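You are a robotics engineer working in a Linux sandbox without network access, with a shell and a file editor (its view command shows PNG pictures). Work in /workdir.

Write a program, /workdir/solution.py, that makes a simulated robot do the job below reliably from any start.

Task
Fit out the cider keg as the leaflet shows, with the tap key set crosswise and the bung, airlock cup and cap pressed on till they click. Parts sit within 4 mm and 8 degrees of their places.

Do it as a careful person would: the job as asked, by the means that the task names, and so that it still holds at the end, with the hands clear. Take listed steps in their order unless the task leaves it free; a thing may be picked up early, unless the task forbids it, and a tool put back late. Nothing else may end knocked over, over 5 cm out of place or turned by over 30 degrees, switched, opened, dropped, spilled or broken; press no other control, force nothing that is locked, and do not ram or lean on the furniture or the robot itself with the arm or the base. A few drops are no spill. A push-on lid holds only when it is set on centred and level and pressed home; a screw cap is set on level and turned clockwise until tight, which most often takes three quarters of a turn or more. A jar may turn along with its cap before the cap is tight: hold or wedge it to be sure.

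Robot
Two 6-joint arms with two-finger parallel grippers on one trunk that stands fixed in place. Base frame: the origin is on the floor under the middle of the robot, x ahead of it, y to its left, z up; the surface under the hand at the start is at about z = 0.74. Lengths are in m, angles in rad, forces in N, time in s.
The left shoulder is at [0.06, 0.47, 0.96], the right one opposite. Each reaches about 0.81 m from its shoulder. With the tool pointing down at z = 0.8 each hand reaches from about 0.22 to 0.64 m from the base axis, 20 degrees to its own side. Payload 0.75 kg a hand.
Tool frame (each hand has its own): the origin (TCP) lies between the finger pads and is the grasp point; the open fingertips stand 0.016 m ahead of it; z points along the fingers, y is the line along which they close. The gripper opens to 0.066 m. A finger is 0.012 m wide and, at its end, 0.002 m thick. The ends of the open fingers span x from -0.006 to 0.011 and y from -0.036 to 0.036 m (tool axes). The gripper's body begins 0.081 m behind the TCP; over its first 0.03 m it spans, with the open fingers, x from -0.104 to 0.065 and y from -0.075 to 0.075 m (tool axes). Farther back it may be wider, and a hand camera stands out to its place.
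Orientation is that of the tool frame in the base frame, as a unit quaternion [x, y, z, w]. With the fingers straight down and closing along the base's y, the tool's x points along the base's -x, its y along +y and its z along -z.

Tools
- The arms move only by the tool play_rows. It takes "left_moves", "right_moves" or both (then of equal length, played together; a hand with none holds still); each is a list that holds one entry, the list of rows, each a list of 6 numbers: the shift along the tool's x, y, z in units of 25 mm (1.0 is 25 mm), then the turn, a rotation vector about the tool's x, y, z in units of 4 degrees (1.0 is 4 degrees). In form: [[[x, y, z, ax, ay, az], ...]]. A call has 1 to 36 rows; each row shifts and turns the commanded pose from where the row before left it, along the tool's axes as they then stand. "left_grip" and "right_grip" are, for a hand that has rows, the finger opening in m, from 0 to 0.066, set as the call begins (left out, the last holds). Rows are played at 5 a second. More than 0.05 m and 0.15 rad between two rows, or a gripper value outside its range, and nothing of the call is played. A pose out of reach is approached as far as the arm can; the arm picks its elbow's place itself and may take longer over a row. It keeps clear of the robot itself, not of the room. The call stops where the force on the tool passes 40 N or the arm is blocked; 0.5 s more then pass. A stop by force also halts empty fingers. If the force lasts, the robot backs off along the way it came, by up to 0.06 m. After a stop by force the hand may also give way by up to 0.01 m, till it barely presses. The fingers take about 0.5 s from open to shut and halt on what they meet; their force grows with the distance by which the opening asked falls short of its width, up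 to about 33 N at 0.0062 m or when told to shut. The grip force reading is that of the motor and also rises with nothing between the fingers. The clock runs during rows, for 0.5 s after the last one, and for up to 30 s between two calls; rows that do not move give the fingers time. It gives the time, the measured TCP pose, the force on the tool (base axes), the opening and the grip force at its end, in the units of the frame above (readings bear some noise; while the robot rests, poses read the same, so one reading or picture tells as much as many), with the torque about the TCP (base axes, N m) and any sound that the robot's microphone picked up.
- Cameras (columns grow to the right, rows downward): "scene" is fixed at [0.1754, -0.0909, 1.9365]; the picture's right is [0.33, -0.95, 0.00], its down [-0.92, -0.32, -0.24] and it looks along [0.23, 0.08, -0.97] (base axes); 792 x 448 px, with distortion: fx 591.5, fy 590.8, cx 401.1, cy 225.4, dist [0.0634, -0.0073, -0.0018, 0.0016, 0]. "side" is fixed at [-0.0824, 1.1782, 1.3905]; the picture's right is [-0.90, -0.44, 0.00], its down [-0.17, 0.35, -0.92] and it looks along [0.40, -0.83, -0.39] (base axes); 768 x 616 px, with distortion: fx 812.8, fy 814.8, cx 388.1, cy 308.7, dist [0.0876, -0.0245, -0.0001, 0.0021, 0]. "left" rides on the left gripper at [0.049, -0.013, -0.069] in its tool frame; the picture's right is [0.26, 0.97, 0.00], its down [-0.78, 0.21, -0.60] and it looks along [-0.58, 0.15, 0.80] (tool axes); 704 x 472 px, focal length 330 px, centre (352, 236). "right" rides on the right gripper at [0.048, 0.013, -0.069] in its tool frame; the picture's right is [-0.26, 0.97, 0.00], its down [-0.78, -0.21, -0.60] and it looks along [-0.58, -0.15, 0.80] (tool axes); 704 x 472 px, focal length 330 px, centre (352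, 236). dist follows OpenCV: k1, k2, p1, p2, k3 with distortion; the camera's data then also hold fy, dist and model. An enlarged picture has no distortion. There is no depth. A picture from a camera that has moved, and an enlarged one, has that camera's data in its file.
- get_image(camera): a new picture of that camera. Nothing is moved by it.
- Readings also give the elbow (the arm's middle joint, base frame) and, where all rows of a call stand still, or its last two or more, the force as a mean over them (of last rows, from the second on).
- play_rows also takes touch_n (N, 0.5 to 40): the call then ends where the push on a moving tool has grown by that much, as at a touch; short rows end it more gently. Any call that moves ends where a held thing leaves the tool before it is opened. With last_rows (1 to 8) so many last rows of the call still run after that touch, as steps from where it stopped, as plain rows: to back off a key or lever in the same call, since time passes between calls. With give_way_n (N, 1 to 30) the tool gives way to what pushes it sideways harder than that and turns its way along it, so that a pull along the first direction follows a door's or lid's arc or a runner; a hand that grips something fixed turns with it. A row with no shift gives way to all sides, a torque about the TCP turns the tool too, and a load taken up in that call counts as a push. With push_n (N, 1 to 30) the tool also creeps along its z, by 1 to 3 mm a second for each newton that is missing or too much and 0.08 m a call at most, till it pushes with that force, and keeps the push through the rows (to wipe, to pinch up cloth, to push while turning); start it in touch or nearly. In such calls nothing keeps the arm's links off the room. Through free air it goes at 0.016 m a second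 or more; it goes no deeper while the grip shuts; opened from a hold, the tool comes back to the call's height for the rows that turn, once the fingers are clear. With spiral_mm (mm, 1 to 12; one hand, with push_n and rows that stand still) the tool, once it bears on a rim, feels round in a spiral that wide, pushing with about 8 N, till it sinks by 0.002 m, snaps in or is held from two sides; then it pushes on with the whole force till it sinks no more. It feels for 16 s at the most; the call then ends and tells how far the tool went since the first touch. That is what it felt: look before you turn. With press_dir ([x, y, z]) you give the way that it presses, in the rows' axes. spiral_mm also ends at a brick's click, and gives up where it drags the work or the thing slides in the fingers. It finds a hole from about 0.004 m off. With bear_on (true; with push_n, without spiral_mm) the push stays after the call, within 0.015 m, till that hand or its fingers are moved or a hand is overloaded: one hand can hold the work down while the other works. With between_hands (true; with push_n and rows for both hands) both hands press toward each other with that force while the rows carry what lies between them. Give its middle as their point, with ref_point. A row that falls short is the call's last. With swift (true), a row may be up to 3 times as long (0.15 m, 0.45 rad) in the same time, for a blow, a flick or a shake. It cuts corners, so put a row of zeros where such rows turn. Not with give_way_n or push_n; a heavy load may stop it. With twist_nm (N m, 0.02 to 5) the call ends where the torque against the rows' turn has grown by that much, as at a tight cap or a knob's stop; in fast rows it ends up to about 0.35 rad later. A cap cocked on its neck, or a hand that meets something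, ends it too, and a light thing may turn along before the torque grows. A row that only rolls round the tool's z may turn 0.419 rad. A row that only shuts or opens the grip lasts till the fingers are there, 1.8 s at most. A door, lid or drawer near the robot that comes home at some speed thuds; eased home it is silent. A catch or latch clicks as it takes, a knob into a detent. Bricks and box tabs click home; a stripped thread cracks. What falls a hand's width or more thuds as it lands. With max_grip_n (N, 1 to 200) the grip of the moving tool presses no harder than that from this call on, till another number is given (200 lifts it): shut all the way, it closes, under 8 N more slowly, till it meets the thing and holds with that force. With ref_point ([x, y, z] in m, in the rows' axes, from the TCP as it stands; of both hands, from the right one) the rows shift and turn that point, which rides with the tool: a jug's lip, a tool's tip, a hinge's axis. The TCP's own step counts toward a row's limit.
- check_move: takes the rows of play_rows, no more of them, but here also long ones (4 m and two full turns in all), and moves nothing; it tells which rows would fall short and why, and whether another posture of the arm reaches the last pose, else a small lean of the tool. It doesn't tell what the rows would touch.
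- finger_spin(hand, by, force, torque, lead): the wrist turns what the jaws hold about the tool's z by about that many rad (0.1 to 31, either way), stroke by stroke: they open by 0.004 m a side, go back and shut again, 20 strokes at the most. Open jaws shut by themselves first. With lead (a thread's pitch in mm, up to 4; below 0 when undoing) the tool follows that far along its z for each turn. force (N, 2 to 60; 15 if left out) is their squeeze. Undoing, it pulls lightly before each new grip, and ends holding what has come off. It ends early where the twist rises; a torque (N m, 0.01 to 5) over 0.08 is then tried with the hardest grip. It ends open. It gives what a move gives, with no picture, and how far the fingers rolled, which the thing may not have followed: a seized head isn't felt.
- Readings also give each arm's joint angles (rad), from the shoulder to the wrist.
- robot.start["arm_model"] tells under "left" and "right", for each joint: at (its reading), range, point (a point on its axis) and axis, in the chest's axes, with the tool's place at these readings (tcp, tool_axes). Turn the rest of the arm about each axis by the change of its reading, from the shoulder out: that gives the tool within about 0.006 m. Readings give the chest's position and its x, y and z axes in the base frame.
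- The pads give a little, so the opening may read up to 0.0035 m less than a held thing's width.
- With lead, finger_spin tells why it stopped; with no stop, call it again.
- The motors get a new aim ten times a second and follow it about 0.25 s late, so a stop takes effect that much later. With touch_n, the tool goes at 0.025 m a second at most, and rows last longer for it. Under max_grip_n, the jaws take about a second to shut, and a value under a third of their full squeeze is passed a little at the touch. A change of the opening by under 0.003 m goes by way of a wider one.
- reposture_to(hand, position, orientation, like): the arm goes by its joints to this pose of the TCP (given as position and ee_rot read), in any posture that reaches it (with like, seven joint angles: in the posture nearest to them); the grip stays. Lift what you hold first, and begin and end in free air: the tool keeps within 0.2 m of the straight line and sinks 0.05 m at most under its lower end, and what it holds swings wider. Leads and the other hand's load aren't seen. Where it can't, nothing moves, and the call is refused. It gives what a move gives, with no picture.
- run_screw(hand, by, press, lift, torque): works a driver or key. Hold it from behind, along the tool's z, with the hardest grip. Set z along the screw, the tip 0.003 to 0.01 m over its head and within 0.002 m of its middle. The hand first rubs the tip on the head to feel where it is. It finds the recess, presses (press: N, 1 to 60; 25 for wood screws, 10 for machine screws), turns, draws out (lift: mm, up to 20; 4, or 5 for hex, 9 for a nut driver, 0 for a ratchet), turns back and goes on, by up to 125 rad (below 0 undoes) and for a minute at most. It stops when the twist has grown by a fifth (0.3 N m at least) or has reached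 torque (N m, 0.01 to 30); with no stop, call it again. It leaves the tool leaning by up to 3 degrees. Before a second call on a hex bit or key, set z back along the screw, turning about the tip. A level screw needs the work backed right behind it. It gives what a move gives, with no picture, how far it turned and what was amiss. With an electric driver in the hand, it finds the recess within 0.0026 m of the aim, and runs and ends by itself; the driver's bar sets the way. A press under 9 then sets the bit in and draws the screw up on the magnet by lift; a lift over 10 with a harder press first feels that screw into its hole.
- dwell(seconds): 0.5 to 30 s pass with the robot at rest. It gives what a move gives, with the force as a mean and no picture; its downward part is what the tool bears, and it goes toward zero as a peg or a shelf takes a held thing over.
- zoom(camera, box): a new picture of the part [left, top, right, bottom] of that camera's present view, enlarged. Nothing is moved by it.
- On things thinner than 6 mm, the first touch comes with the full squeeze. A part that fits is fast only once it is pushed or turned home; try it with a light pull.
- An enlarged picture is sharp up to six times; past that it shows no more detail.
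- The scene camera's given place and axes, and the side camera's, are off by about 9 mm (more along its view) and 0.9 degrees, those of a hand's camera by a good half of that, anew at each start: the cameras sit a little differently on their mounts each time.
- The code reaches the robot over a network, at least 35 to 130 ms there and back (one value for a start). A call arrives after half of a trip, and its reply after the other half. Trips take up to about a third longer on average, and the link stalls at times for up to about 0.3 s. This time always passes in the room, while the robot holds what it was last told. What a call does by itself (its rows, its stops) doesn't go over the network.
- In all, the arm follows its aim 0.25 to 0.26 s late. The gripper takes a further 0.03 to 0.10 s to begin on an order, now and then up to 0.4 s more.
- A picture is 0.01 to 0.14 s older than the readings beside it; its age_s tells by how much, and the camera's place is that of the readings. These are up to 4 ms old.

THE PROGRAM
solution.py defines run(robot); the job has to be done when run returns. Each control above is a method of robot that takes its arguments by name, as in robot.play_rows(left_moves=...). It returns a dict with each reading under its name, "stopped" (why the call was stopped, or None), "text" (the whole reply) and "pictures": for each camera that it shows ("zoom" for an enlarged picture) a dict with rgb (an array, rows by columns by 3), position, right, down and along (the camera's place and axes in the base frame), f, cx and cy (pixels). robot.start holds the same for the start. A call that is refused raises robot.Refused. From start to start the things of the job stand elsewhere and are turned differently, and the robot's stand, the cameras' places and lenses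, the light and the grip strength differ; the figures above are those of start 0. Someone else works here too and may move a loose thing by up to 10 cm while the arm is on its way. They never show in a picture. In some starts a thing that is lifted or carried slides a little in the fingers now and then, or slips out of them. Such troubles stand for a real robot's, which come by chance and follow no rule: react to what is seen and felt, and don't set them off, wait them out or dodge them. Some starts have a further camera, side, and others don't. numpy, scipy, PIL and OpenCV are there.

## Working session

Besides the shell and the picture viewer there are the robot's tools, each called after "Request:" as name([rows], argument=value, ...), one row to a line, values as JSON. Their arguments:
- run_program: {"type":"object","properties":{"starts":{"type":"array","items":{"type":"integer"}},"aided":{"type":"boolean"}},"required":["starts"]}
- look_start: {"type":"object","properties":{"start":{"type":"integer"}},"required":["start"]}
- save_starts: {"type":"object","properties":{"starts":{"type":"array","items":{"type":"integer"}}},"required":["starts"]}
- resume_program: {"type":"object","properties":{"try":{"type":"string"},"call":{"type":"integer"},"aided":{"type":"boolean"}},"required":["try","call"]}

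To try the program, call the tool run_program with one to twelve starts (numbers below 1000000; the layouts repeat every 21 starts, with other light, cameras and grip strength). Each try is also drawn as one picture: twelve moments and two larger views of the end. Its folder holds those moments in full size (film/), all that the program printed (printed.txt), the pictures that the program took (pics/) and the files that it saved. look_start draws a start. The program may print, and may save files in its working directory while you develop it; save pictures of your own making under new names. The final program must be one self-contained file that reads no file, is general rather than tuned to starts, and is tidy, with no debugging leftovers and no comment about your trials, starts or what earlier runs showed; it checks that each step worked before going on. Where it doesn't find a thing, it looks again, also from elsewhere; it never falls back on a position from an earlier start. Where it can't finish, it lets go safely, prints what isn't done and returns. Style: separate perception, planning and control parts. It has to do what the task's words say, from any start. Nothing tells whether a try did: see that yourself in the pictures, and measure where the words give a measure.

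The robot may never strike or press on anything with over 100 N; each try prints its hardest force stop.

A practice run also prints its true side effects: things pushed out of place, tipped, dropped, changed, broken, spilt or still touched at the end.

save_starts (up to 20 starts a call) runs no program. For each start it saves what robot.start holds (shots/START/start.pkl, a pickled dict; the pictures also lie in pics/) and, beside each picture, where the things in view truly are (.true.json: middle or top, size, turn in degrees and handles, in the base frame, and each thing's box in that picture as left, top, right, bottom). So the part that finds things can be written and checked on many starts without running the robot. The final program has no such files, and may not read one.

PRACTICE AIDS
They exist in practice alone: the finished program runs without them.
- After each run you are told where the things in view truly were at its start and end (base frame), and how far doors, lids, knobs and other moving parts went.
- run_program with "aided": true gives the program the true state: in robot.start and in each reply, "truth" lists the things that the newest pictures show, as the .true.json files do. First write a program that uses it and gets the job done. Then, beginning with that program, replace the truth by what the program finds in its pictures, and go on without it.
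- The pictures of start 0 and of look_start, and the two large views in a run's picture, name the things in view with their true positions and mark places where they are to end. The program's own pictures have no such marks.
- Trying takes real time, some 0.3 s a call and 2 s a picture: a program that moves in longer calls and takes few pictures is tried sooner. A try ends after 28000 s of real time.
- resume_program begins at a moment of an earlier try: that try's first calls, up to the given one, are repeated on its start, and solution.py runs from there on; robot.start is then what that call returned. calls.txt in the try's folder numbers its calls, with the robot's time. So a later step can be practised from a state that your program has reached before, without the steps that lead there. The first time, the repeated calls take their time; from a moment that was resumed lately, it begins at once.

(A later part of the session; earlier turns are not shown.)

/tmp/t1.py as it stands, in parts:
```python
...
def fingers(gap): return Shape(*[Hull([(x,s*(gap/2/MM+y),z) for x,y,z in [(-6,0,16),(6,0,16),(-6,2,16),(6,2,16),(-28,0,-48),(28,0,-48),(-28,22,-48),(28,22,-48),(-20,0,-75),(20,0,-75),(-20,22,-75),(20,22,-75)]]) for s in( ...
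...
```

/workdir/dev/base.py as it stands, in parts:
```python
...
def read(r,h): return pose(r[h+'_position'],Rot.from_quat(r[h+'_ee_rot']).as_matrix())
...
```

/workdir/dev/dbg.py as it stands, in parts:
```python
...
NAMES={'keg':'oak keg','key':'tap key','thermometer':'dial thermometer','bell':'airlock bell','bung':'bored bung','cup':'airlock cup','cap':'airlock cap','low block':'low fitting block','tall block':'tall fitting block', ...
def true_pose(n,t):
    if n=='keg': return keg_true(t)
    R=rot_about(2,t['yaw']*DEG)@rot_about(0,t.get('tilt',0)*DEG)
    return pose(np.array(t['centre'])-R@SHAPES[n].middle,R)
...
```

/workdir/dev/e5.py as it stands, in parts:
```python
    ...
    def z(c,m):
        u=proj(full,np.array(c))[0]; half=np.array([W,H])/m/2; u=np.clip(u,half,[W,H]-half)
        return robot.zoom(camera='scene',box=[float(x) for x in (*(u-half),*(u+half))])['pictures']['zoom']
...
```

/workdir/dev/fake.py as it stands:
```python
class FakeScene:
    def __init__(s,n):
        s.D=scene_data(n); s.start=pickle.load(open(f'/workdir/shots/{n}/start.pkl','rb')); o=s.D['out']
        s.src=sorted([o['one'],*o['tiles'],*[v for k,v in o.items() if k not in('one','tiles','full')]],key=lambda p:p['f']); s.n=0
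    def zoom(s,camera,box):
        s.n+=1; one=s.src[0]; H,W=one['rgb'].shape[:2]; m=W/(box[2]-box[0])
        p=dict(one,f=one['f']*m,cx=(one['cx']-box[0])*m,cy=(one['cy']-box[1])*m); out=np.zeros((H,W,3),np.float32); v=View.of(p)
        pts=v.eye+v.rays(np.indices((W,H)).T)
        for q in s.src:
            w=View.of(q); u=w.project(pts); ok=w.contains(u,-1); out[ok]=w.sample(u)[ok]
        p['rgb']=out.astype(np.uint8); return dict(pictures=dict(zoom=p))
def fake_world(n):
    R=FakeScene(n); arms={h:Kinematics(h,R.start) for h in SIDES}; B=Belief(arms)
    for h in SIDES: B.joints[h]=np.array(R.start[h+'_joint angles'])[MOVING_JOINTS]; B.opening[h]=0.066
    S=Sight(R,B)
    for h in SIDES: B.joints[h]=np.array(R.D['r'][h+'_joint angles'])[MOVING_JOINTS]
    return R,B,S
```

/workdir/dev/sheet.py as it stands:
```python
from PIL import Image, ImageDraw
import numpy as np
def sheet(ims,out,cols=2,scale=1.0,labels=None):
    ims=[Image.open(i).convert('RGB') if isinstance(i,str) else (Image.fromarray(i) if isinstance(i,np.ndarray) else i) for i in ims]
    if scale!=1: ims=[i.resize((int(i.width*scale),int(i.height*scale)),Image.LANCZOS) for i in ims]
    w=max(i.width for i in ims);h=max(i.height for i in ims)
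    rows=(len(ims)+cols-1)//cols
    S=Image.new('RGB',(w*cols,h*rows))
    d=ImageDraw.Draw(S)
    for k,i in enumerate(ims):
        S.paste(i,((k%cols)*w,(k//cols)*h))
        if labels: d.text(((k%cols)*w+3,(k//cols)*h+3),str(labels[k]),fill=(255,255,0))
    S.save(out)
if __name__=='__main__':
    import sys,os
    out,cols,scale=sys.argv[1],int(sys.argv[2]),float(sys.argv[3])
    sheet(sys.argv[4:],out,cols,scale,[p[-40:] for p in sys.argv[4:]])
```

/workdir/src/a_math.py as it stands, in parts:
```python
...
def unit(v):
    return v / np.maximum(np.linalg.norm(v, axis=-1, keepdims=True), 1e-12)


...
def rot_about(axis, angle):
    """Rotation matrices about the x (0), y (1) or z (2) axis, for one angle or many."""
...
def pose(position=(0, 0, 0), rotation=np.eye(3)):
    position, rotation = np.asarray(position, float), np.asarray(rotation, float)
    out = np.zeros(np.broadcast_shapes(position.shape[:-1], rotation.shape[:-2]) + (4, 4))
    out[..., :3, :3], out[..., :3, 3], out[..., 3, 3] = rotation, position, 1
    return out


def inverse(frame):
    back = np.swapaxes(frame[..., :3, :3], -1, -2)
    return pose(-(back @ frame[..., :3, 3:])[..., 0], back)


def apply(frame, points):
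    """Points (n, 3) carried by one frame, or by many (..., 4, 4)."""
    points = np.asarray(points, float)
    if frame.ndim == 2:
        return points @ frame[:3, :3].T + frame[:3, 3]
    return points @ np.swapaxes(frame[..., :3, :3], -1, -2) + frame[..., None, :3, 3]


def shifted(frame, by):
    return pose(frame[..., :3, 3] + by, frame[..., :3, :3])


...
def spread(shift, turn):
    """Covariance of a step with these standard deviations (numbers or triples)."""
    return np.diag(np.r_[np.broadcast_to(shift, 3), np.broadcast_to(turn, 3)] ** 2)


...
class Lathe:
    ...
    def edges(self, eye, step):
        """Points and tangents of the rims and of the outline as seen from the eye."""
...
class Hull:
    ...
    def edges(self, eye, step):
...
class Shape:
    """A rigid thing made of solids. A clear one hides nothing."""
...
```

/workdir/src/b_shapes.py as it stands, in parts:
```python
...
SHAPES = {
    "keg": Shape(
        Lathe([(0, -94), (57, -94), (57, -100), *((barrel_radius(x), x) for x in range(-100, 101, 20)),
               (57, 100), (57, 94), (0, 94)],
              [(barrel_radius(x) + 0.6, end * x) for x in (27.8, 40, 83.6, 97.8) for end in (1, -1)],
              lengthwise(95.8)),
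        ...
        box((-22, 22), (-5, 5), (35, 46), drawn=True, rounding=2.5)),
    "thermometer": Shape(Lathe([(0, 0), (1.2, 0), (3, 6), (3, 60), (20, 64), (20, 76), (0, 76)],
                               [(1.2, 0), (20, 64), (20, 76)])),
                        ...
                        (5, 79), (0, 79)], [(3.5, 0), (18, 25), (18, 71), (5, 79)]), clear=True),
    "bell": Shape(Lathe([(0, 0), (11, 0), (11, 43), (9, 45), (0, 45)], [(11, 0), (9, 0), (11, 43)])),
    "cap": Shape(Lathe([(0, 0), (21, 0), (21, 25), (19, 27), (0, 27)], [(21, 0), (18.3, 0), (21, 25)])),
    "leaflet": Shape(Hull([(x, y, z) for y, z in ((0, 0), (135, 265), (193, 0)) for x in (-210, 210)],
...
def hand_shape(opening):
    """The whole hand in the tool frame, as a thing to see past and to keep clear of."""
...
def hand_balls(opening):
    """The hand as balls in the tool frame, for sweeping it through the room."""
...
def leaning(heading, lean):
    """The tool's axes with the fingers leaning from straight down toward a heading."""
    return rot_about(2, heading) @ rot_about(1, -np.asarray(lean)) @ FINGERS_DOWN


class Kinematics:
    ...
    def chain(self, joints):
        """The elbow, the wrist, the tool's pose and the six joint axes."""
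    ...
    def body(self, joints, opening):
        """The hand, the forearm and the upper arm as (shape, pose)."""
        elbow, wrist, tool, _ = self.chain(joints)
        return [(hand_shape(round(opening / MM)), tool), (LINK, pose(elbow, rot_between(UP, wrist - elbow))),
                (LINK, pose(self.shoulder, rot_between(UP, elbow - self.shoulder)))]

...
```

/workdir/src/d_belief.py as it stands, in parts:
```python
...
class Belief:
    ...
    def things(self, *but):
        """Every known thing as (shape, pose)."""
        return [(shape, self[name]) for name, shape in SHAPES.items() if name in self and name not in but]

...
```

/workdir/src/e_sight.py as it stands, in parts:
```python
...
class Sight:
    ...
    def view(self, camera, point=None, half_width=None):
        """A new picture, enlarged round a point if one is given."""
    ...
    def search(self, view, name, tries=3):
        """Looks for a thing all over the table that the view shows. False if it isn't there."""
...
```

```bash
cd /workdir
sed -i 's/\[(11, 0), (9, 0), (11, 43)\]/[(11, 0), (9, 0), (11, 43), (9, 45)]/; s/\[(21, 0), (18.3, 0), (21, 25)\]/[(21, 0), (18.3, 0), (21, 25), (19, 27)]/' src/b_shapes.py
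cat > src/f_plan.py <<'E'


# ======================================================================================
# Planning: grips, hand-overs, viewpoints and paths
# ======================================================================================

class Seat:
    """Where a part belongs: on which thing, at which pose, and how far it slides in."""

    def __init__(self, base, position, depth, turn=0, clicks=False, fall=0):
        self.base, self.depth, self.clicks, self.fall = base, depth * MM, clicks, fall * MM
        self.frame = pose(np.array(position) * MM, rot_about(2, turn * DEG))


SEATS = {"key": Seat("keg", (141.7, 0, 53), 24, turn=90),
         "thermometer": Seat("keg", (-51.8, 0, 123), 60),
         "bung": Seat("keg", (0, 0, 161.1), 18, clicks=True),
         "cup": Seat("bung", (0, 0, 5), 25, clicks=True),
         "bell": Seat("cup", (0, 0, 36), 43, fall=5),
         "cap": Seat("cup", (0, 0, 63), 8, clicks=True)}

PAD = np.array([3.4, 0, 8]) * MM
WIDEST = 66 * MM


class Grip:
    """A way to hold a part: the tool's pose in the part's frame, and the width it closes on.

    pitch is the angle from the part's downward axis to the fingers; above zero the hand's
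    camera faces the part's lower end.
    """

    def __init__(self, point, width, pitch, turn=0, cost=0.0, fits=True):
        axes = leaning(turn * DEG, pitch * DEG)
        self.frame, self.width = pose(np.array(point) * MM - axes @ PAD, axes), width * MM
        self.fits = fits and 0 <= pitch <= 80
        self.cost = cost + (0.5 * ((pitch - 30) / 30) ** 2 if self.fits else 1.0)

    def opening(self, room):
        return min(self.width + 2 * room, WIDEST)


def grips_at(point, width, pitches, **more):
    return [Grip(point, width, pitch, **more) for pitch in pitches]


FROM_ABOVE = [0, 15, 30, 40, 50, 60, 70, 80, -20, -45, -70]
FROM_BELOW = [90, 115, 135, 155, 180, -155, -135, -115, -90]
GRIPS = {"key": [*grips_at((0, 0, 40), 10, FROM_ABOVE), *grips_at((0, 0, 40.5), 44, FROM_ABOVE, turn=90, cost=0.4),
                 *grips_at((-15, 0, 40.5), 10, FROM_ABOVE[1:8] + [90], cost=0.8),
                 *grips_at((15, 0, 40.5), 10, [-30, -50, -70, -90], cost=0.8),
                 *grips_at((0, 0, 11), 14, FROM_BELOW, fits=False),
                 *grips_at((0, 0, 11), 14, FROM_BELOW, turn=90, fits=False)],
         "thermometer": [*grips_at((0, 0, 70), 40, FROM_ABOVE), *grips_at((0, 0, 25), 6, FROM_BELOW, fits=False),
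                         *grips_at((0, 0, 48), 6, [90, -90, 115, -115], fits=False)],
         "bung": [*grips_at((0, 0, 29.5), 36, FROM_ABOVE), *grips_at((0, 0, 8), 26, FROM_BELOW, fits=False)],
         "cup": [*grips_at((0, 0, 58), 36, FROM_ABOVE), *grips_at((0, 0, 34), 36, FROM_BELOW, fits=False)],
         "bell": [*grips_at((0, 0, 41), 22, FROM_ABOVE), *grips_at((0, 0, 10), 22, FROM_BELOW, fits=False)],
         "cap": [*grips_at((0, 0, 17), 42, FROM_ABOVE), *grips_at((0, 0, 8), 42, FROM_BELOW, fits=False)]}

FIXTURES = Shape(box((-300, 1000), (-700, 700), (640, 740)), box((-300, 170), (-650, 650), (700, 765)),
                 *(box((-25, 145), (y - 85, y + 85), (740, 930), rounding=60) for y in (470, -470)))
ROOMS = (11 * MM, 4.5 * MM)
STAND_OFF, LIFT = 55 * MM, 45 * MM
LEAST_CLEARANCE, EASY_CLEARANCE = 1.0 * MM, 14 * MM
HAND_OVER_COST = 6.0


def other(side):
    return "right" if side == "left" else "left"


def spins(name, step=10):
    """The turns about its axis that leave a part looking the same."""
    return pose(rotation=rot_about(2, np.arange(0, 360, 180 if name == "key" else step) * DEG))


def backed(tool, by):
    return shifted(tool, -by * tool[..., :3, 2])


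def outline(name):
    """A part as small balls in its own frame."""
    points = np.vstack([SHAPES[name].edges(np.array(eye), 7 * MM)[0] for eye in ((1.0, 0, 0), (0, 1.0, 0))])
    return np.c_[np.unique(points.round(4), axis=0), np.full(len(np.unique(points.round(4), axis=0)), 0.5 * MM)]


def gap(centres, radii, obstacles):
    """For each set of balls, the least distance to the obstacles (shape, pose), up to 60 mm."""
    least = np.full(centres.shape[:-2], 60 * MM)
    for shape, frame in obstacles:
        near = np.linalg.norm(centres - apply(frame, shape.middle), axis=-1) < shape.radius + radii + least[..., None]
        distance = np.full(near.shape, np.inf)
        distance[near] = shape.distance(apply(inverse(frame), centres[near]), 0.1)
        least = np.minimum(least, (distance - radii).min(-1))
    return least


def padded(balls):
    """The radii of balls on the hand, grown with their distance from the fingertips."""
    return balls[:, 3] + 0.035 * np.maximum(np.linalg.norm(balls[:, :3], axis=1) - 25 * MM, 0)


def tightness(clearance):
    return np.where(clearance > LEAST_CLEARANCE, 1.5 * np.maximum(1 - clearance / EASY_CLEARANCE, 0) ** 2, np.inf)


def hands_apart(taker, taken_opening, giver, held_opening):
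    """The cost of the taker's tool coming to its poses beside the giver's, and of the giver leaving."""
    balls, costs = hand_balls(round(taken_opening / MM)), []
    relative = inverse(giver) @ taker
    for opening, frames in ((held_opening, (relative, backed(relative, 25 * MM))),
                            (held_opening + 2 * ROOMS[1], (relative, shifted(relative, 20 * MM * UP)))):
        centres = apply(np.stack(frames), balls[:, :3])
        costs.append(gap(centres, padded(balls), [(hand_shape(round(opening / MM)), np.eye(4))]).min(0))
    return 2 * tightness(np.minimum(*costs) - 1.5 * MM)


@functools.lru_cache(None)
def hand_over_costs(name):
    """What it costs to pass a part from each grip (rows) to each grip (columns)."""
    grips, turns = GRIPS[name], spins(name, 45)
    return np.array([[hands_apart(turns @ taker.frame, taker.opening(ROOMS[0]), giver.frame, giver.width).min()
                      for taker in grips] for giver in grips]) + HAND_OVER_COST


class Choice:
    """One way of doing a thing with one hand."""

    def __init__(self, cost, side=None, grip=None, frame=None, opening=None):
        self.cost, self.side, self.grip, self.frame, self.opening = cost, side, grip, frame, opening


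class Planner:
    """Chooses poses and paths from the belief. All joint angles here are the true ones."""

    def __init__(self, belief):
        self.belief, self.arms = belief, belief.arms
        self.random = np.random.default_rng(0)

    def posture(self, side):
        return self.belief.joints[side] + self.belief.value[side]

    def load(self, side):
        return next((name for name in PARTS if name in self.belief and self.belief.parent[name] == side), None)

    def obstacles(self, *but):
        return [(FIXTURES, np.eye(4)), *self.belief.things(*but)]

    def clearance(self, side, joints, opening, obstacles, load=None):
        """How far the arm, with a load (name, pose in the hand), stays from the obstacles."""
        balls = hand_balls(round(opening / MM))
        if load is not None:
            points = outline(load[0])
            balls = np.vstack([balls, np.c_[apply(load[1], points[:, :3]), points[:, 3]]])
        elbow, wrist, tool, _ = self.arms[side].chain(joints)
        forearm = wrist[..., None, :] + np.linspace(0.15, 1, 6)[:, None] * (elbow - wrist)[..., None, :]
        return gap(np.concatenate([apply(tool, balls[:, :3]), forearm], -2), np.r_[padded(balls), [42 * MM] * 6],
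                   obstacles)

    def strain(self, side, tools):
        """The joints for sequences of poses (steps, ..., 4, 4) and how awkward each sequence is."""
        arm = self.arms[side]
        joints = arm.joints(tools)
        ease = arm.ease(joints).min(0)
        smooth = np.nan_to_num(np.abs(np.diff(joints, axis=0)).max((0, -1), initial=0), nan=9) < 1.0
        twist = np.nan_to_num(0.1 * joints[0, ..., 3] ** 2 + 0.03 * joints[0, ..., 5] ** 2)
        return joints, np.where((ease > 0.1) & smooth, twist + 2 * np.maximum(1 - ease / 0.5, 0) ** 2, np.inf)

    def rate(self, side, tools, width, obstacles, lifted=None, load=None):
        """The cost and the finger opening for reaching each tool pose along its z.

        lifted: where the tool goes with the load; only the shut hand has to fit there.
        """
        steps = [tools, backed(tools, 0.35 * STAND_OFF), backed(tools, STAND_OFF)]
        joints, cost = self.strain(side, np.stack(steps[::-1] + [tools] + (lifted or [])))
        some, opening = np.isfinite(cost), np.zeros(len(tools))
        if not some.any():
            return cost, opening
        options = [min(width + 2 * room, WIDEST) for room in ROOMS]
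        tight = np.array([tightness(self.clearance(side, joints[:3, some], option, obstacles).min(0)) + 0.5 * rank
                          for rank, option in enumerate(options)])
        cost[some] += tight.min(0)
        opening[some] = np.array(options)[tight.argmin(0)]
        some = np.isfinite(cost)
        if lifted and some.any():
            others = [thing for thing in obstacles if thing[0] is not SHAPES[load]]
            cost[some] += 0.5 * tightness(self.clearance(side, joints[4:, some], width, others).min(0))
        return cost, opening

    def best_spin(self, side, name, part, frame, width, obstacles, rise, grip=None):
        """The best turn of a grip (the tool's pose in the part's frame) about a part's axis."""
        frames = spins(name) @ frame
        tools = part @ frames
        lifted = [shifted(tools, rise * share) for share in (0.4, 1)]
        cost, opening = self.rate(side, tools, width, [*obstacles, (SHAPES[name], part)], lifted, name)
        best = cost.argmin()
        return Choice(cost[best], side, grip, frames[best], opening[best])

    def fitting(self, side, name, frame, width):
        """How a hand that holds the part by this grip best sets it into its seat."""
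        seat = SEATS[name]
        part = shifted(self.belief[seat.base] @ seat.frame, seat.fall * UP)
        loose = [] if seat.clicks or not seat.fall else [name]
        return self.best_spin(side, name, part, frame, width, self.obstacles(name), (seat.depth + 15 * MM) * UP)

    def prospects(self, name, hand_overs):
        """For each hand and grip, the cost of fitting the part with at most so many hand-overs."""
        own = np.array([grip.cost for grip in GRIPS[name]])
        costs = {side: own + [self.fitting(side, name, grip.frame, grip.width).cost if grip.fits else np.inf
                              for grip in GRIPS[name]] for side in SIDES}
        for _ in range(hand_overs):
            costs = {side: np.minimum(costs[side], own + (hand_over_costs(name) + costs[other(side)]).min(1))
                     for side in SIDES}
        return costs

    def picking(self, name):
        """The hand and grip to take a part with, so that it can be fitted afterwards."""
        part, obstacles, best = self.belief[name], self.obstacles(name), Choice(np.inf)
        rise = (LIFT + (SEATS[name].depth if self.belief.parent[name] else 0)) * UP
        for hand_overs in (0, 2):
            for side, costs in self.prospects(name, hand_overs).items():
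                for grip, cost in sorted(zip(GRIPS[name], costs), key=lambda pair: pair[1]):
                    if cost < best.cost:
                        choice = self.best_spin(side, name, part, grip.frame, grip.width, obstacles, rise, grip)
                        choice.cost += cost
                        best = min(best, choice, key=lambda option: option.cost)
            if best.cost < HAND_OVER_COST + 2:
                break
        return best

    def meeting(self, name, giver, width):
        """Where the giver holds a part out, and how the other hand takes it: (tool pose, choice)."""
        taker, held = other(giver), self.belief.value[name]
        options = []
        for grip, cost in zip(GRIPS[name], self.prospects(name, 1)[taker]):
            if np.isfinite(cost):
                frames = spins(name, 15) @ grip.frame
                costs = cost + hands_apart(frames, grip.opening(ROOMS[0]), inverse(held), width)
                options += [Choice(c, taker, grip, f, grip.opening(ROOMS[0])) for c, f in zip(costs, frames) if c < np.inf]
        options = sorted(options, key=lambda option: option.cost)[:40]
        if not options:
            return None, None
        count, draw = 6000, self.random.uniform
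        drawn = self.random.integers(len(options), size=count)
        axes = leaning(draw(-1.2, 1.2, count) - SIDES[giver] * 1.3, draw(0, 1.9, count))
        offers = pose(draw((0.26, -0.14, 1.0), (0.46, 0.14, 1.2), (count, 3)), axes @ rot_about(2, draw(-3, 3, count)))
        takes = offers @ held @ np.array([option.frame for option in options])[drawn]
        give_joints, give_cost = self.strain(giver, np.stack([offers, backed(offers, STAND_OFF)]))
        take_joints, take_cost = self.strain(taker, np.stack([takes, backed(takes, 1.5 * STAND_OFF)]))
        skyward = (takes @ self.belief.value[taker + " camera"])[:, 2, 2]
        costs = give_cost + take_cost + np.array([option.cost for option in options])[drawn] + np.maximum(skyward + 0.6, 0)
        obstacles = self.obstacles(name)
        for i in np.argsort(costs)[:60]:
            choice, links = options[drawn[i]], self.arms[giver].body(give_joints[0, i], width)[1:]
            if np.isfinite(costs[i]) and min(
                    self.clearance(giver, give_joints[:, i], WIDEST, obstacles, (name, held)).min(),
                    self.clearance(taker, take_joints[:, i], WIDEST, obstacles + links).min()) > 25 * MM:
                return offers[i], choice
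        return None, None

    def viewpoints(self, side, point, distances, count, least):
        """Postures, unlike each other, from which a hand's camera sees the point past its fingers."""
        tries, draw = 1500, self.random.uniform
        toward = point - self.arms[side].shoulder
        axes = leaning(np.arctan2(toward[1], toward[0]) + draw(-1.1, 1.1, tries), draw(-0.3, 0.9, tries))
        axes = axes @ rot_about(2, draw(-0.6, 0.6, tries))
        ahead = self.belief.value[side + " camera"][:3, 3] + np.outer(
            draw(*distances, tries), unit(np.array([-0.3, 0.12 * SIDES[side], 0.95])))
        joints, cost = self.strain(side, pose(point - (axes @ ahead[..., None])[..., 0], axes)[None])
        joints = joints[0][np.argsort(cost)[:min(150, np.sum(cost < 1.2))]]
        joints = joints[self.clearance(side, joints, WIDEST, self.surroundings(side)) > least]
        chosen = list(joints[:1])
        while 0 < len(chosen) < min(count, len(joints)):
            chosen.append(joints[np.linalg.norm(joints[:, None] - chosen, axis=2).min(1).argmax()])
        return chosen

    def surroundings(self, side):
        return self.obstacles(self.load(side)) + self.belief.body(other(side))

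    def path(self, side, goal, opening, wanted):
        """Joint waypoints to the goal that keep about the wanted clearance, or None."""
        start, obstacles, load = self.posture(side), self.surroundings(side), self.load(side)
        load = load and (load, self.belief.value[load])
        arm = self.arms[side]
        ends = self.clearance(side, np.array([start, goal]), opening, obstacles, load)
        low, high = arm.limits[:, 0] + 0.1, arm.limits[:, 1] - 0.1

        def raised(joints, by):
            return np.clip(joints + by * np.array([0, -1, 0.25, 0, 0, 0]), low, high) if by else joints

        lifts = sorted(itertools.product((0, 0.15, 0.35, 0.7), repeat=2), key=sum)
        routes = [[start, raised(start, a), raised(goal, b), goal] for a, b in lifts]
        for _ in range(60):
            vias = [raised(q + self.random.normal(0, 0.25, 6), self.random.uniform(0.1, 0.9)) for q in (start, goal)]
            routes.append([start, *np.where(np.arange(6) == 4, np.maximum(vias, 0.3), vias), goal])
        for share in (1, 0.4):
            for route in routes:
                joints = np.vstack([np.linspace(a, b, 2 + int(np.abs(b - a).max() / 0.03)) for a, b in zip(route, route[1:])])
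                steps = np.linalg.norm(np.diff(arm.tool(joints)[:, :3, 3], axis=0), axis=1)
                gone = np.r_[0, np.cumsum(steps)]
                need = np.minimum(np.minimum(ends[0] - 2 * MM + 0.15 * share * gone,
                                             ends[1] - 2 * MM + 0.15 * share * (gone[-1] - gone)), share * wanted)
                if all((self.clearance(side, joints[part], opening, obstacles, load) >= need[part]).all()
                       for part in (slice(None, None, 5), slice(None))):
                    return joints
        return None
E
sed -i '/loose = \[\] if seat.clicks/d' src/f_plan.py
cat >> dev/fake.py <<'E'
def solved_world(n):
    import os
    R,B,S=fake_world(n); f=f'/tmp/world{n}.pkl'
    if not os.path.exists(f):
        v=S.view('scene')
        for k in ('keg','leaflet','tall block','low block','bung','cap','bell','thermometer','cup'): S.search(v,k)
        T=true_pose('keg',R.D['truth']['oak keg']); off=np.r_[(T[:3,3]-B['keg'][:3,3])[:2],0]
        pickle.dump({k:shifted(B[k],off) for k in SHAPES if k in B},open(f,'wb'))
    for k,T in pickle.load(open(f,'rb')).items():
        t=R.D['truth'].get(NAMES[k])
        if t and k!='leaflet' and t['tilt'] in (0,180): T=true_pose(k,t)
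        B.put(k,T,spread(MM,DEG))
    B.put('key',inverse(B['tall block'])@true_pose('key',R.D['truth']['tap key']),spread(MM,DEG),'tall block')
    return R,B,S
def gdesc(c):
    if c.grip is None: return 'NONE'
    G=c.grip.frame; p=G[:3,3]+G[:3,:3]@PAD; pitch=np.arctan2(-G[2,0],-G[2,2])/DEG
    return '%s x%.0f z%.0f w%.0f p%.0f o%.0f c%.1f'%(c.side[0].upper(),p[0]*1e3,p[2]*1e3,c.grip.width*1e3,pitch,c.opening*1e3,c.cost)
E
cat > /tmp/a.py <<'E'
exec(open('/workdir/dev/dbg.py').read()); exec(open('/workdir/dev/fake.py').read())
for s in eval(sys.argv[1]):
    R,B,S=solved_world(s); P=Planner(B); row=[]; t=time.time()
    for n in PARTS:
        c=P.picking(n); d=gdesc(c)
        if c.grip:
            while not (c.grip.fits and np.isfinite(P.fitting(c.side,n,c.frame,c.grip.width).cost)):
                B.put(n,inverse(c.frame),spread(MM,DEG),c.side); o,c=P.meeting(n,c.side,c.grip.width)
                if c is None: d+=' >NOMEET'; break
                d+=' >'+gdesc(c)
        row.append(n[:4]+' '+d)
        B.put(n,SEATS[n].frame,spread(MM,DEG),SEATS[n].base)
    print(s,'%.0fs'%(time.time()-t),' | '.join(row),flush=True)
E
(python /tmp/a.py "range(0,10)" > /tmp/o1 2>&1 &  python /tmp/a.py "range(10,21)" > /tmp/o2 2>&1; wait); cat /tmp/o1 /tmp/o2
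```

```text
0 3s key L x0 z40 w44 p15 o66 c1.1 | ther L x0 z25 w6 p155 o28 c8.3 >R x0 z70 w40 p60 o62 c1.3 | bung L x0 z30 w36 p30 o58 c0.6 | cup R x0 z58 w36 p50 o58 c0.7 | bell R x0 z41 w22 p50 o44 c1.2 | cap R x0 z17 w42 p50 o64 c1.0
1 2s key L x0 z40 w44 p15 o66 c2.2 | ther L x0 z70 w40 p40 o62 c0.9 | bung L x0 z30 w36 p30 o58 c0.7 | cup NONE | bell R x0 z41 w22 p40 o44 c0.9 | cap R x0 z17 w42 p40 o64 c0.8
2 2s key L x-15 z40 w10 p40 o32 c3.5 | ther L x0 z25 w6 p180 o28 c7.2 >R x0 z70 w40 p30 o62 c0.1 | bung R x0 z30 w36 p40 o58 c1.1 | cup R x0 z58 w36 p30 o58 c0.3 | bell R x0 z41 w22 p30 o44 c0.9 | cap R x0 z17 w42 p30 o64 c0.7
3 2s key L x0 z40 w44 p15 o66 c1.0 | ther L x0 z25 w6 p-135 o28 c8.2 >R x0 z70 w40 p30 o62 c0.1 | bung L x0 z30 w36 p30 o58 c0.6 | cup R x0 z58 w36 p30 o58 c0.6 | bell R x0 z41 w22 p30 o44 c0.9 | cap R x0 z17 w42 p30 o64 c0.7
4 4s key L x-15 z40 w10 p40 o32 c10.6 >R x-15 z40 w10 p60 o32 c3.2 | ther L x0 z25 w6 p180 o28 c7.2 >R x0 z70 w40 p30 o62 c0.1 | bung L x0 z30 w36 p30 o58 c1.5 | cup R x0 z58 w36 p30 o58 c0.3 | bell R x0 z41 w22 p40 o44 c1.5 | cap R x0 z17 w42 p30 o64 c0.7
5 2s key L x0 z40 w44 p40 o66 c17.0 >R x0 z11 w14 p-115 o36 c9.9 >L x-15 z40 w10 p40 o32 c2.9 | ther L x0 z25 w6 p180 o28 c7.2 >R x0 z70 w40 p30 o62 c0.1 | bung L x0 z30 w36 p30 o58 c0.6 | cup R x0 z58 w36 p30 o58 c0.3 | bell L x0 z41 w22 p30 o44 c0.8 | cap R x0 z17 w42 p30 o64 c0.7
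6 2s key L x-15 z40 w10 p40 o32 c10.5 >R x-15 z40 w10 p60 o32 c3.2 | ther L x0 z25 w6 p180 o28 c7.2 >R x0 z70 w40 p30 o62 c0.1 | bung L x0 z30 w36 p30 o58 c0.9 | cup R x0 z58 w36 p30 o58 c0.3 | bell R x0 z41 w22 p40 o44 c1.2 | cap R x0 z17 w42 p30 o64 c0.7
7 2s key L x0 z40 w44 p15 o66 c1.0 | ther L x0 z25 w6 p-155 o28 c7.2 >R x0 z70 w40 p30 o62 c0.1 | bung L x0 z30 w36 p30 o58 c0.6 | cup L x0 z58 w36 p30 o58 c0.2 | bell L x0 z41 w22 p40 o44 c1.1 | cap R x0 z17 w42 p30 o64 c0.7
8 1s key L x15 z40 w10 p-70 o32 c11.2 >R x-15 z40 w10 p30 o32 c2.7 | ther L x0 z25 w6 p155 o28 c7.5 >R x0 z70 w40 p50 o62 c0.4 | bung L x0 z30 w36 p40 o58 c0.7 | cup R x0 z58 w36 p40 o58 c0.4 | bell R x0 z41 w22 p40 o44 c1.0 | cap R x0 z17 w42 p40 o64 c0.8
9 3s key NONE | ther L x0 z25 w6 p155 o28 c8.5 >R x0 z70 w40 p60 o62 c1.5 | bung L x0 z30 w36 p30 o58 c0.5 | cup L x0 z58 w36 p30 o58 c0.3 | bell L x0 z41 w22 p40 o44 c1.7 | cap R x0 z17 w42 p30 o64 c16.6 >L x0 z8 w42 p-155 o64 c10.1 >R x0 z17 w42 p80 o64 c3.1
10 5s key L x-15 z40 w10 p40 o32 c11.4 >R x-15 z40 w10 p60 o32 c4.0 | ther L x0 z25 w6 p180 o28 c7.2 >R x0 z70 w40 p40 o62 c0.2 | bung R x0 z30 w36 p40 o58 c1.3 | cup R x0 z58 w36 p30 o58 c0.3 | bell R x0 z41 w22 p30 o44 c0.9 | cap R x0 z17 w42 p30 o64 c0.8
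11 1s key NONE | ther L x0 z25 w6 p180 o28 c7.2 >R x0 z70 w40 p30 o62 c0.1 | bung L x0 z30 w36 p30 o58 c0.6 | cup R x0 z58 w36 p40 o58 c0.4 | bell R x0 z41 w22 p40 o44 c1.1 | cap R x0 z17 w42 p40 o64 c0.9
12 1s key L x0 z40 w44 p30 o66 c1.3 | ther L x0 z25 w6 p180 o28 c7.5 >R x0 z70 w40 p50 o62 c0.4 | bung L x0 z30 w36 p50 o58 c1.1 | cup R x0 z58 w36 p40 o58 c0.4 | bell R x0 z41 w22 p40 o44 c1.0 | cap R x0 z17 w42 p40 o64 c0.8
13 1s key NONE | ther L x0 z25 w6 p180 o28 c7.9 >R x0 z70 w40 p50 o62 c0.8 | bung R x0 z30 w36 p40 o58 c0.8 | cup R x0 z58 w36 p50 o58 c0.7 | bell R x0 z41 w22 p50 o44 c1.2 | cap R x0 z17 w42 p50 o64 c1.0
14 1s key L x0 z40 w44 p-0 o66 c1.6 | ther L x0 z70 w40 p70 o49 c3.9 | bung L x0 z30 w36 p15 o58 c0.6 | cup L x0 z58 w36 p30 o58 c0.3 | bell L x0 z41 w22 p40 o44 c2.3 | cap R x0 z17 w42 p50 o64 c2.0
15 1s key NONE | ther L x0 z25 w6 p180 o28 c7.3 >R x0 z70 w40 p40 o62 c0.3 | bung L x0 z30 w36 p50 o58 c1.9 | cup R x0 z58 w36 p40 o58 c0.4 | bell R x0 z41 w22 p40 o44 c0.9 | cap R x0 z17 w42 p40 o64 c0.8
16 2s key L x0 z40 w44 p30 o66 c17.4 >R x0 z11 w14 p-135 o36 c10.5 >L x-15 z40 w10 p50 o32 c3.5 | ther L x0 z25 w6 p180 o28 c7.1 >R x0 z70 w40 p30 o62 c0.1 | bung L x0 z30 w36 p40 o58 c1.3 | cup R x0 z58 w36 p30 o58 c0.3 | bell R x0 z41 w22 p30 o44 c0.9 | cap R x0 z17 w42 p30 o64 c0.7
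17 1s key NONE | ther L x0 z25 w6 p180 o28 c7.5 >R x0 z70 w40 p50 o62 c0.5 | bung R x0 z30 w36 p40 o58 c1.6 | cup R x0 z58 w36 p40 o58 c0.4 | bell R x0 z41 w22 p40 o44 c1.1 | cap R x0 z17 w42 p40 o64 c0.8
18 1s key L x-15 z40 w10 p40 o32 c3.0 | ther L x0 z70 w40 p30 o62 c0.4 | bung L x0 z30 w36 p40 o58 c1.4 | cup R x0 z58 w36 p30 o58 c0.3 | bell R x0 z41 w22 p40 o44 c0.9 | cap R x0 z17 w42 p30 o64 c0.7
19 1s key NONE | ther L x0 z25 w6 p-135 o28 c7.7 >R x0 z70 w40 p40 o62 c0.2 | bung L x0 z30 w36 p15 o58 c0.6 | cup R x0 z58 w36 p40 o58 c0.7 | bell R x0 z41 w22 p40 o44 c1.0 | cap R x0 z17 w42 p40 o64 c0.8
20 2s key L x0 z40 w44 p15 o66 c1.1 | ther L x0 z25 w6 p180 o28 c7.2 >R x0 z70 w40 p30 o62 c0.1 | bung L x0 z30 w36 p30 o58 c0.5 | cup L x0 z58 w36 p30 o58 c0.2 | bell R x0 z41 w22 p30 o44 c0.9 | cap R x0 z17 w42 p40 o64 c1.5
```

```bash
cd /workdir; ls -la . src dev runs | head -100; wc -l src/*.py
```

```text
.:
total 44
drwxr-xr-x  8 agent agent 4096 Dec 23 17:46 .
drwxr-xr-x 22 root  root  4096 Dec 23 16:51 ..
drwxr-xr-x  2 agent agent 4096 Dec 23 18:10 dev
drwxr-xr-x  2 agent agent 4096 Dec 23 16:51 pics
drwxr-xr-x 35 agent agent 4096 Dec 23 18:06 runs
drwxr-xr-x 42 agent agent 4096 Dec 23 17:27 shots
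-rw-r--r--  1 agent agent 4819 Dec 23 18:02 solution.py
drwxr-xr-x  2 agent agent 4096 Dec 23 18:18 src
drwxr-xr-x  3 agent agent 4096 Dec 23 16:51 start0

dev:
total 56
drwxr-xr-x 2 agent agent 4096 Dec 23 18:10 .
drwxr-xr-x 8 agent agent 4096 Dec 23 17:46 ..
-rw-r--r-- 1 agent agent 2582 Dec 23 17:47 ba.py
-rw-r--r-- 1 agent agent 3924 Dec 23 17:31 base.py
-rw-r--r-- 1 agent agent 1726 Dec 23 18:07 dbg.py
-rw-r--r-- 1 agent agent  837 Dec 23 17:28 e1.py
-rw-r--r-- 1 agent agent 1686 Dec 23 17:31 e2.py
-rw-r--r-- 1 agent agent 2153 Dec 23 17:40 e3.py
-rw-r--r-- 1 agent agent 1261 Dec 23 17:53 e4.py
-rw-r--r-- 1 agent agent  895 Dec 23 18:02 e5.py
-rw-r--r-- 1 agent agent 2086 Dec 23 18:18 fake.py
-rw-r--r-- 1 agent agent 1100 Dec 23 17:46 kegmodel.py
-rw-r--r-- 1 agent agent 1243 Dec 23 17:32 rect.py
-rw-r--r-- 1 agent agent  853 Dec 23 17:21 sheet.py

runs:
total 140
drwxr-xr-x 35 agent agent 4096 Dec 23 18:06 .
drwxr-xr-x  8 agent agent 4096 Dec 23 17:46 ..
drwxr-xr-x  4 agent agent 4096 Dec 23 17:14 001_start0
drwxr-xr-x  4 agent agent 4096 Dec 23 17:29 004_start0
drwxr-xr-x  4 agent agent 4096 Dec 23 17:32 005_start0
drwxr-xr-x  4 agent agent 4096 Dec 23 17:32 005_start15
drwxr-xr-x  4 agent agent 4096 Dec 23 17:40 006_start0
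drwxr-xr-x  4 agent agent 4096 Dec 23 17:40 006_start10
drwxr-xr-x  4 agent agent 4096 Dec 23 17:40 006_start7
drwxr-xr-x  4 agent agent 4096 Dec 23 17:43 007_start0
drwxr-xr-x  4 agent agent 4096 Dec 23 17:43 007_start10
drwxr-xr-x  4 agent agent 4096 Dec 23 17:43 007_start7
drwxr-xr-x  4 agent agent 4096 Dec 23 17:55 008_start0
drwxr-xr-x  4 agent agent 4096 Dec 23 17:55 008_start10
drwxr-xr-x  4 agent agent 4096 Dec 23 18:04 009_start0
drwxr-xr-x  4 agent agent 4096 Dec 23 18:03 009_start1
drwxr-xr-x  4 agent agent 4096 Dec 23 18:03 009_start10
drwxr-xr-x  4 agent agent 4096 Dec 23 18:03 009_start11
drwxr-xr-x  4 agent agent 4096 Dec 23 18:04 009_start2
drwxr-xr-x  4 agent agent 4096 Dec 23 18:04 009_start3
drwxr-xr-x  4 agent agent 4096 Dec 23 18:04 009_start4
drwxr-xr-x  4 agent agent 4096 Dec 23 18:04 009_start5
drwxr-xr-x  4 agent agent 4096 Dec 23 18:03 009_start6
drwxr-xr-x  4 agent agent 4096 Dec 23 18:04 009_start7
drwxr-xr-x  4 agent agent 4096 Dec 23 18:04 009_start8
drwxr-xr-x  4 agent agent 4096 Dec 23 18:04 009_start9
drwxr-xr-x  4 agent agent 4096 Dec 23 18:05 010_start12
drwxr-xr-x  4 agent agent 4096 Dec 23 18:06 010_start13
drwxr-xr-x  4 agent agent 4096 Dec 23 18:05 010_start14
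drwxr-xr-x  4 agent agent 4096 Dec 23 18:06 010_start15
drwxr-xr-x  4 agent agent 4096 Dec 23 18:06 010_start16
drwxr-xr-x  4 agent agent 4096 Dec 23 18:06 010_start17
drwxr-xr-x  4 agent agent 4096 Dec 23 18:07 010_start18
drwxr-xr-x  4 agent agent 4096 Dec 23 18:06 010_start19
drwxr-xr-x  4 agent agent 4096 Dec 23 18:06 010_start20

src:
total 88
drwxr-xr-x 2 agent agent  4096 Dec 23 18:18 .
drwxr-xr-x 8 agent agent  4096 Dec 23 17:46 ..
-rw-r--r-- 1 agent agent  9519 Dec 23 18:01 a_math.py
-rw-r--r-- 1 agent agent  9055 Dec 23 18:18 b_shapes.py
-rw-r--r-- 1 agent agent 11844 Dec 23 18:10 c_vision.py
-rw-r--r-- 1 agent agent  4475 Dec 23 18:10 d_belief.py
-rw-r--r-- 1 agent agent 13209 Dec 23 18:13 e_sight.py
-rw-r--r-- 1 agent agent 16458 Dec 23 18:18 f_plan.py
  227 src/a_math.py
  168 src/b_shapes.py
  232 src/c_vision.py
   97 src/d_belief.py
  246 src/e_sight.py
  306 src/f_plan.py
 1276 total
```

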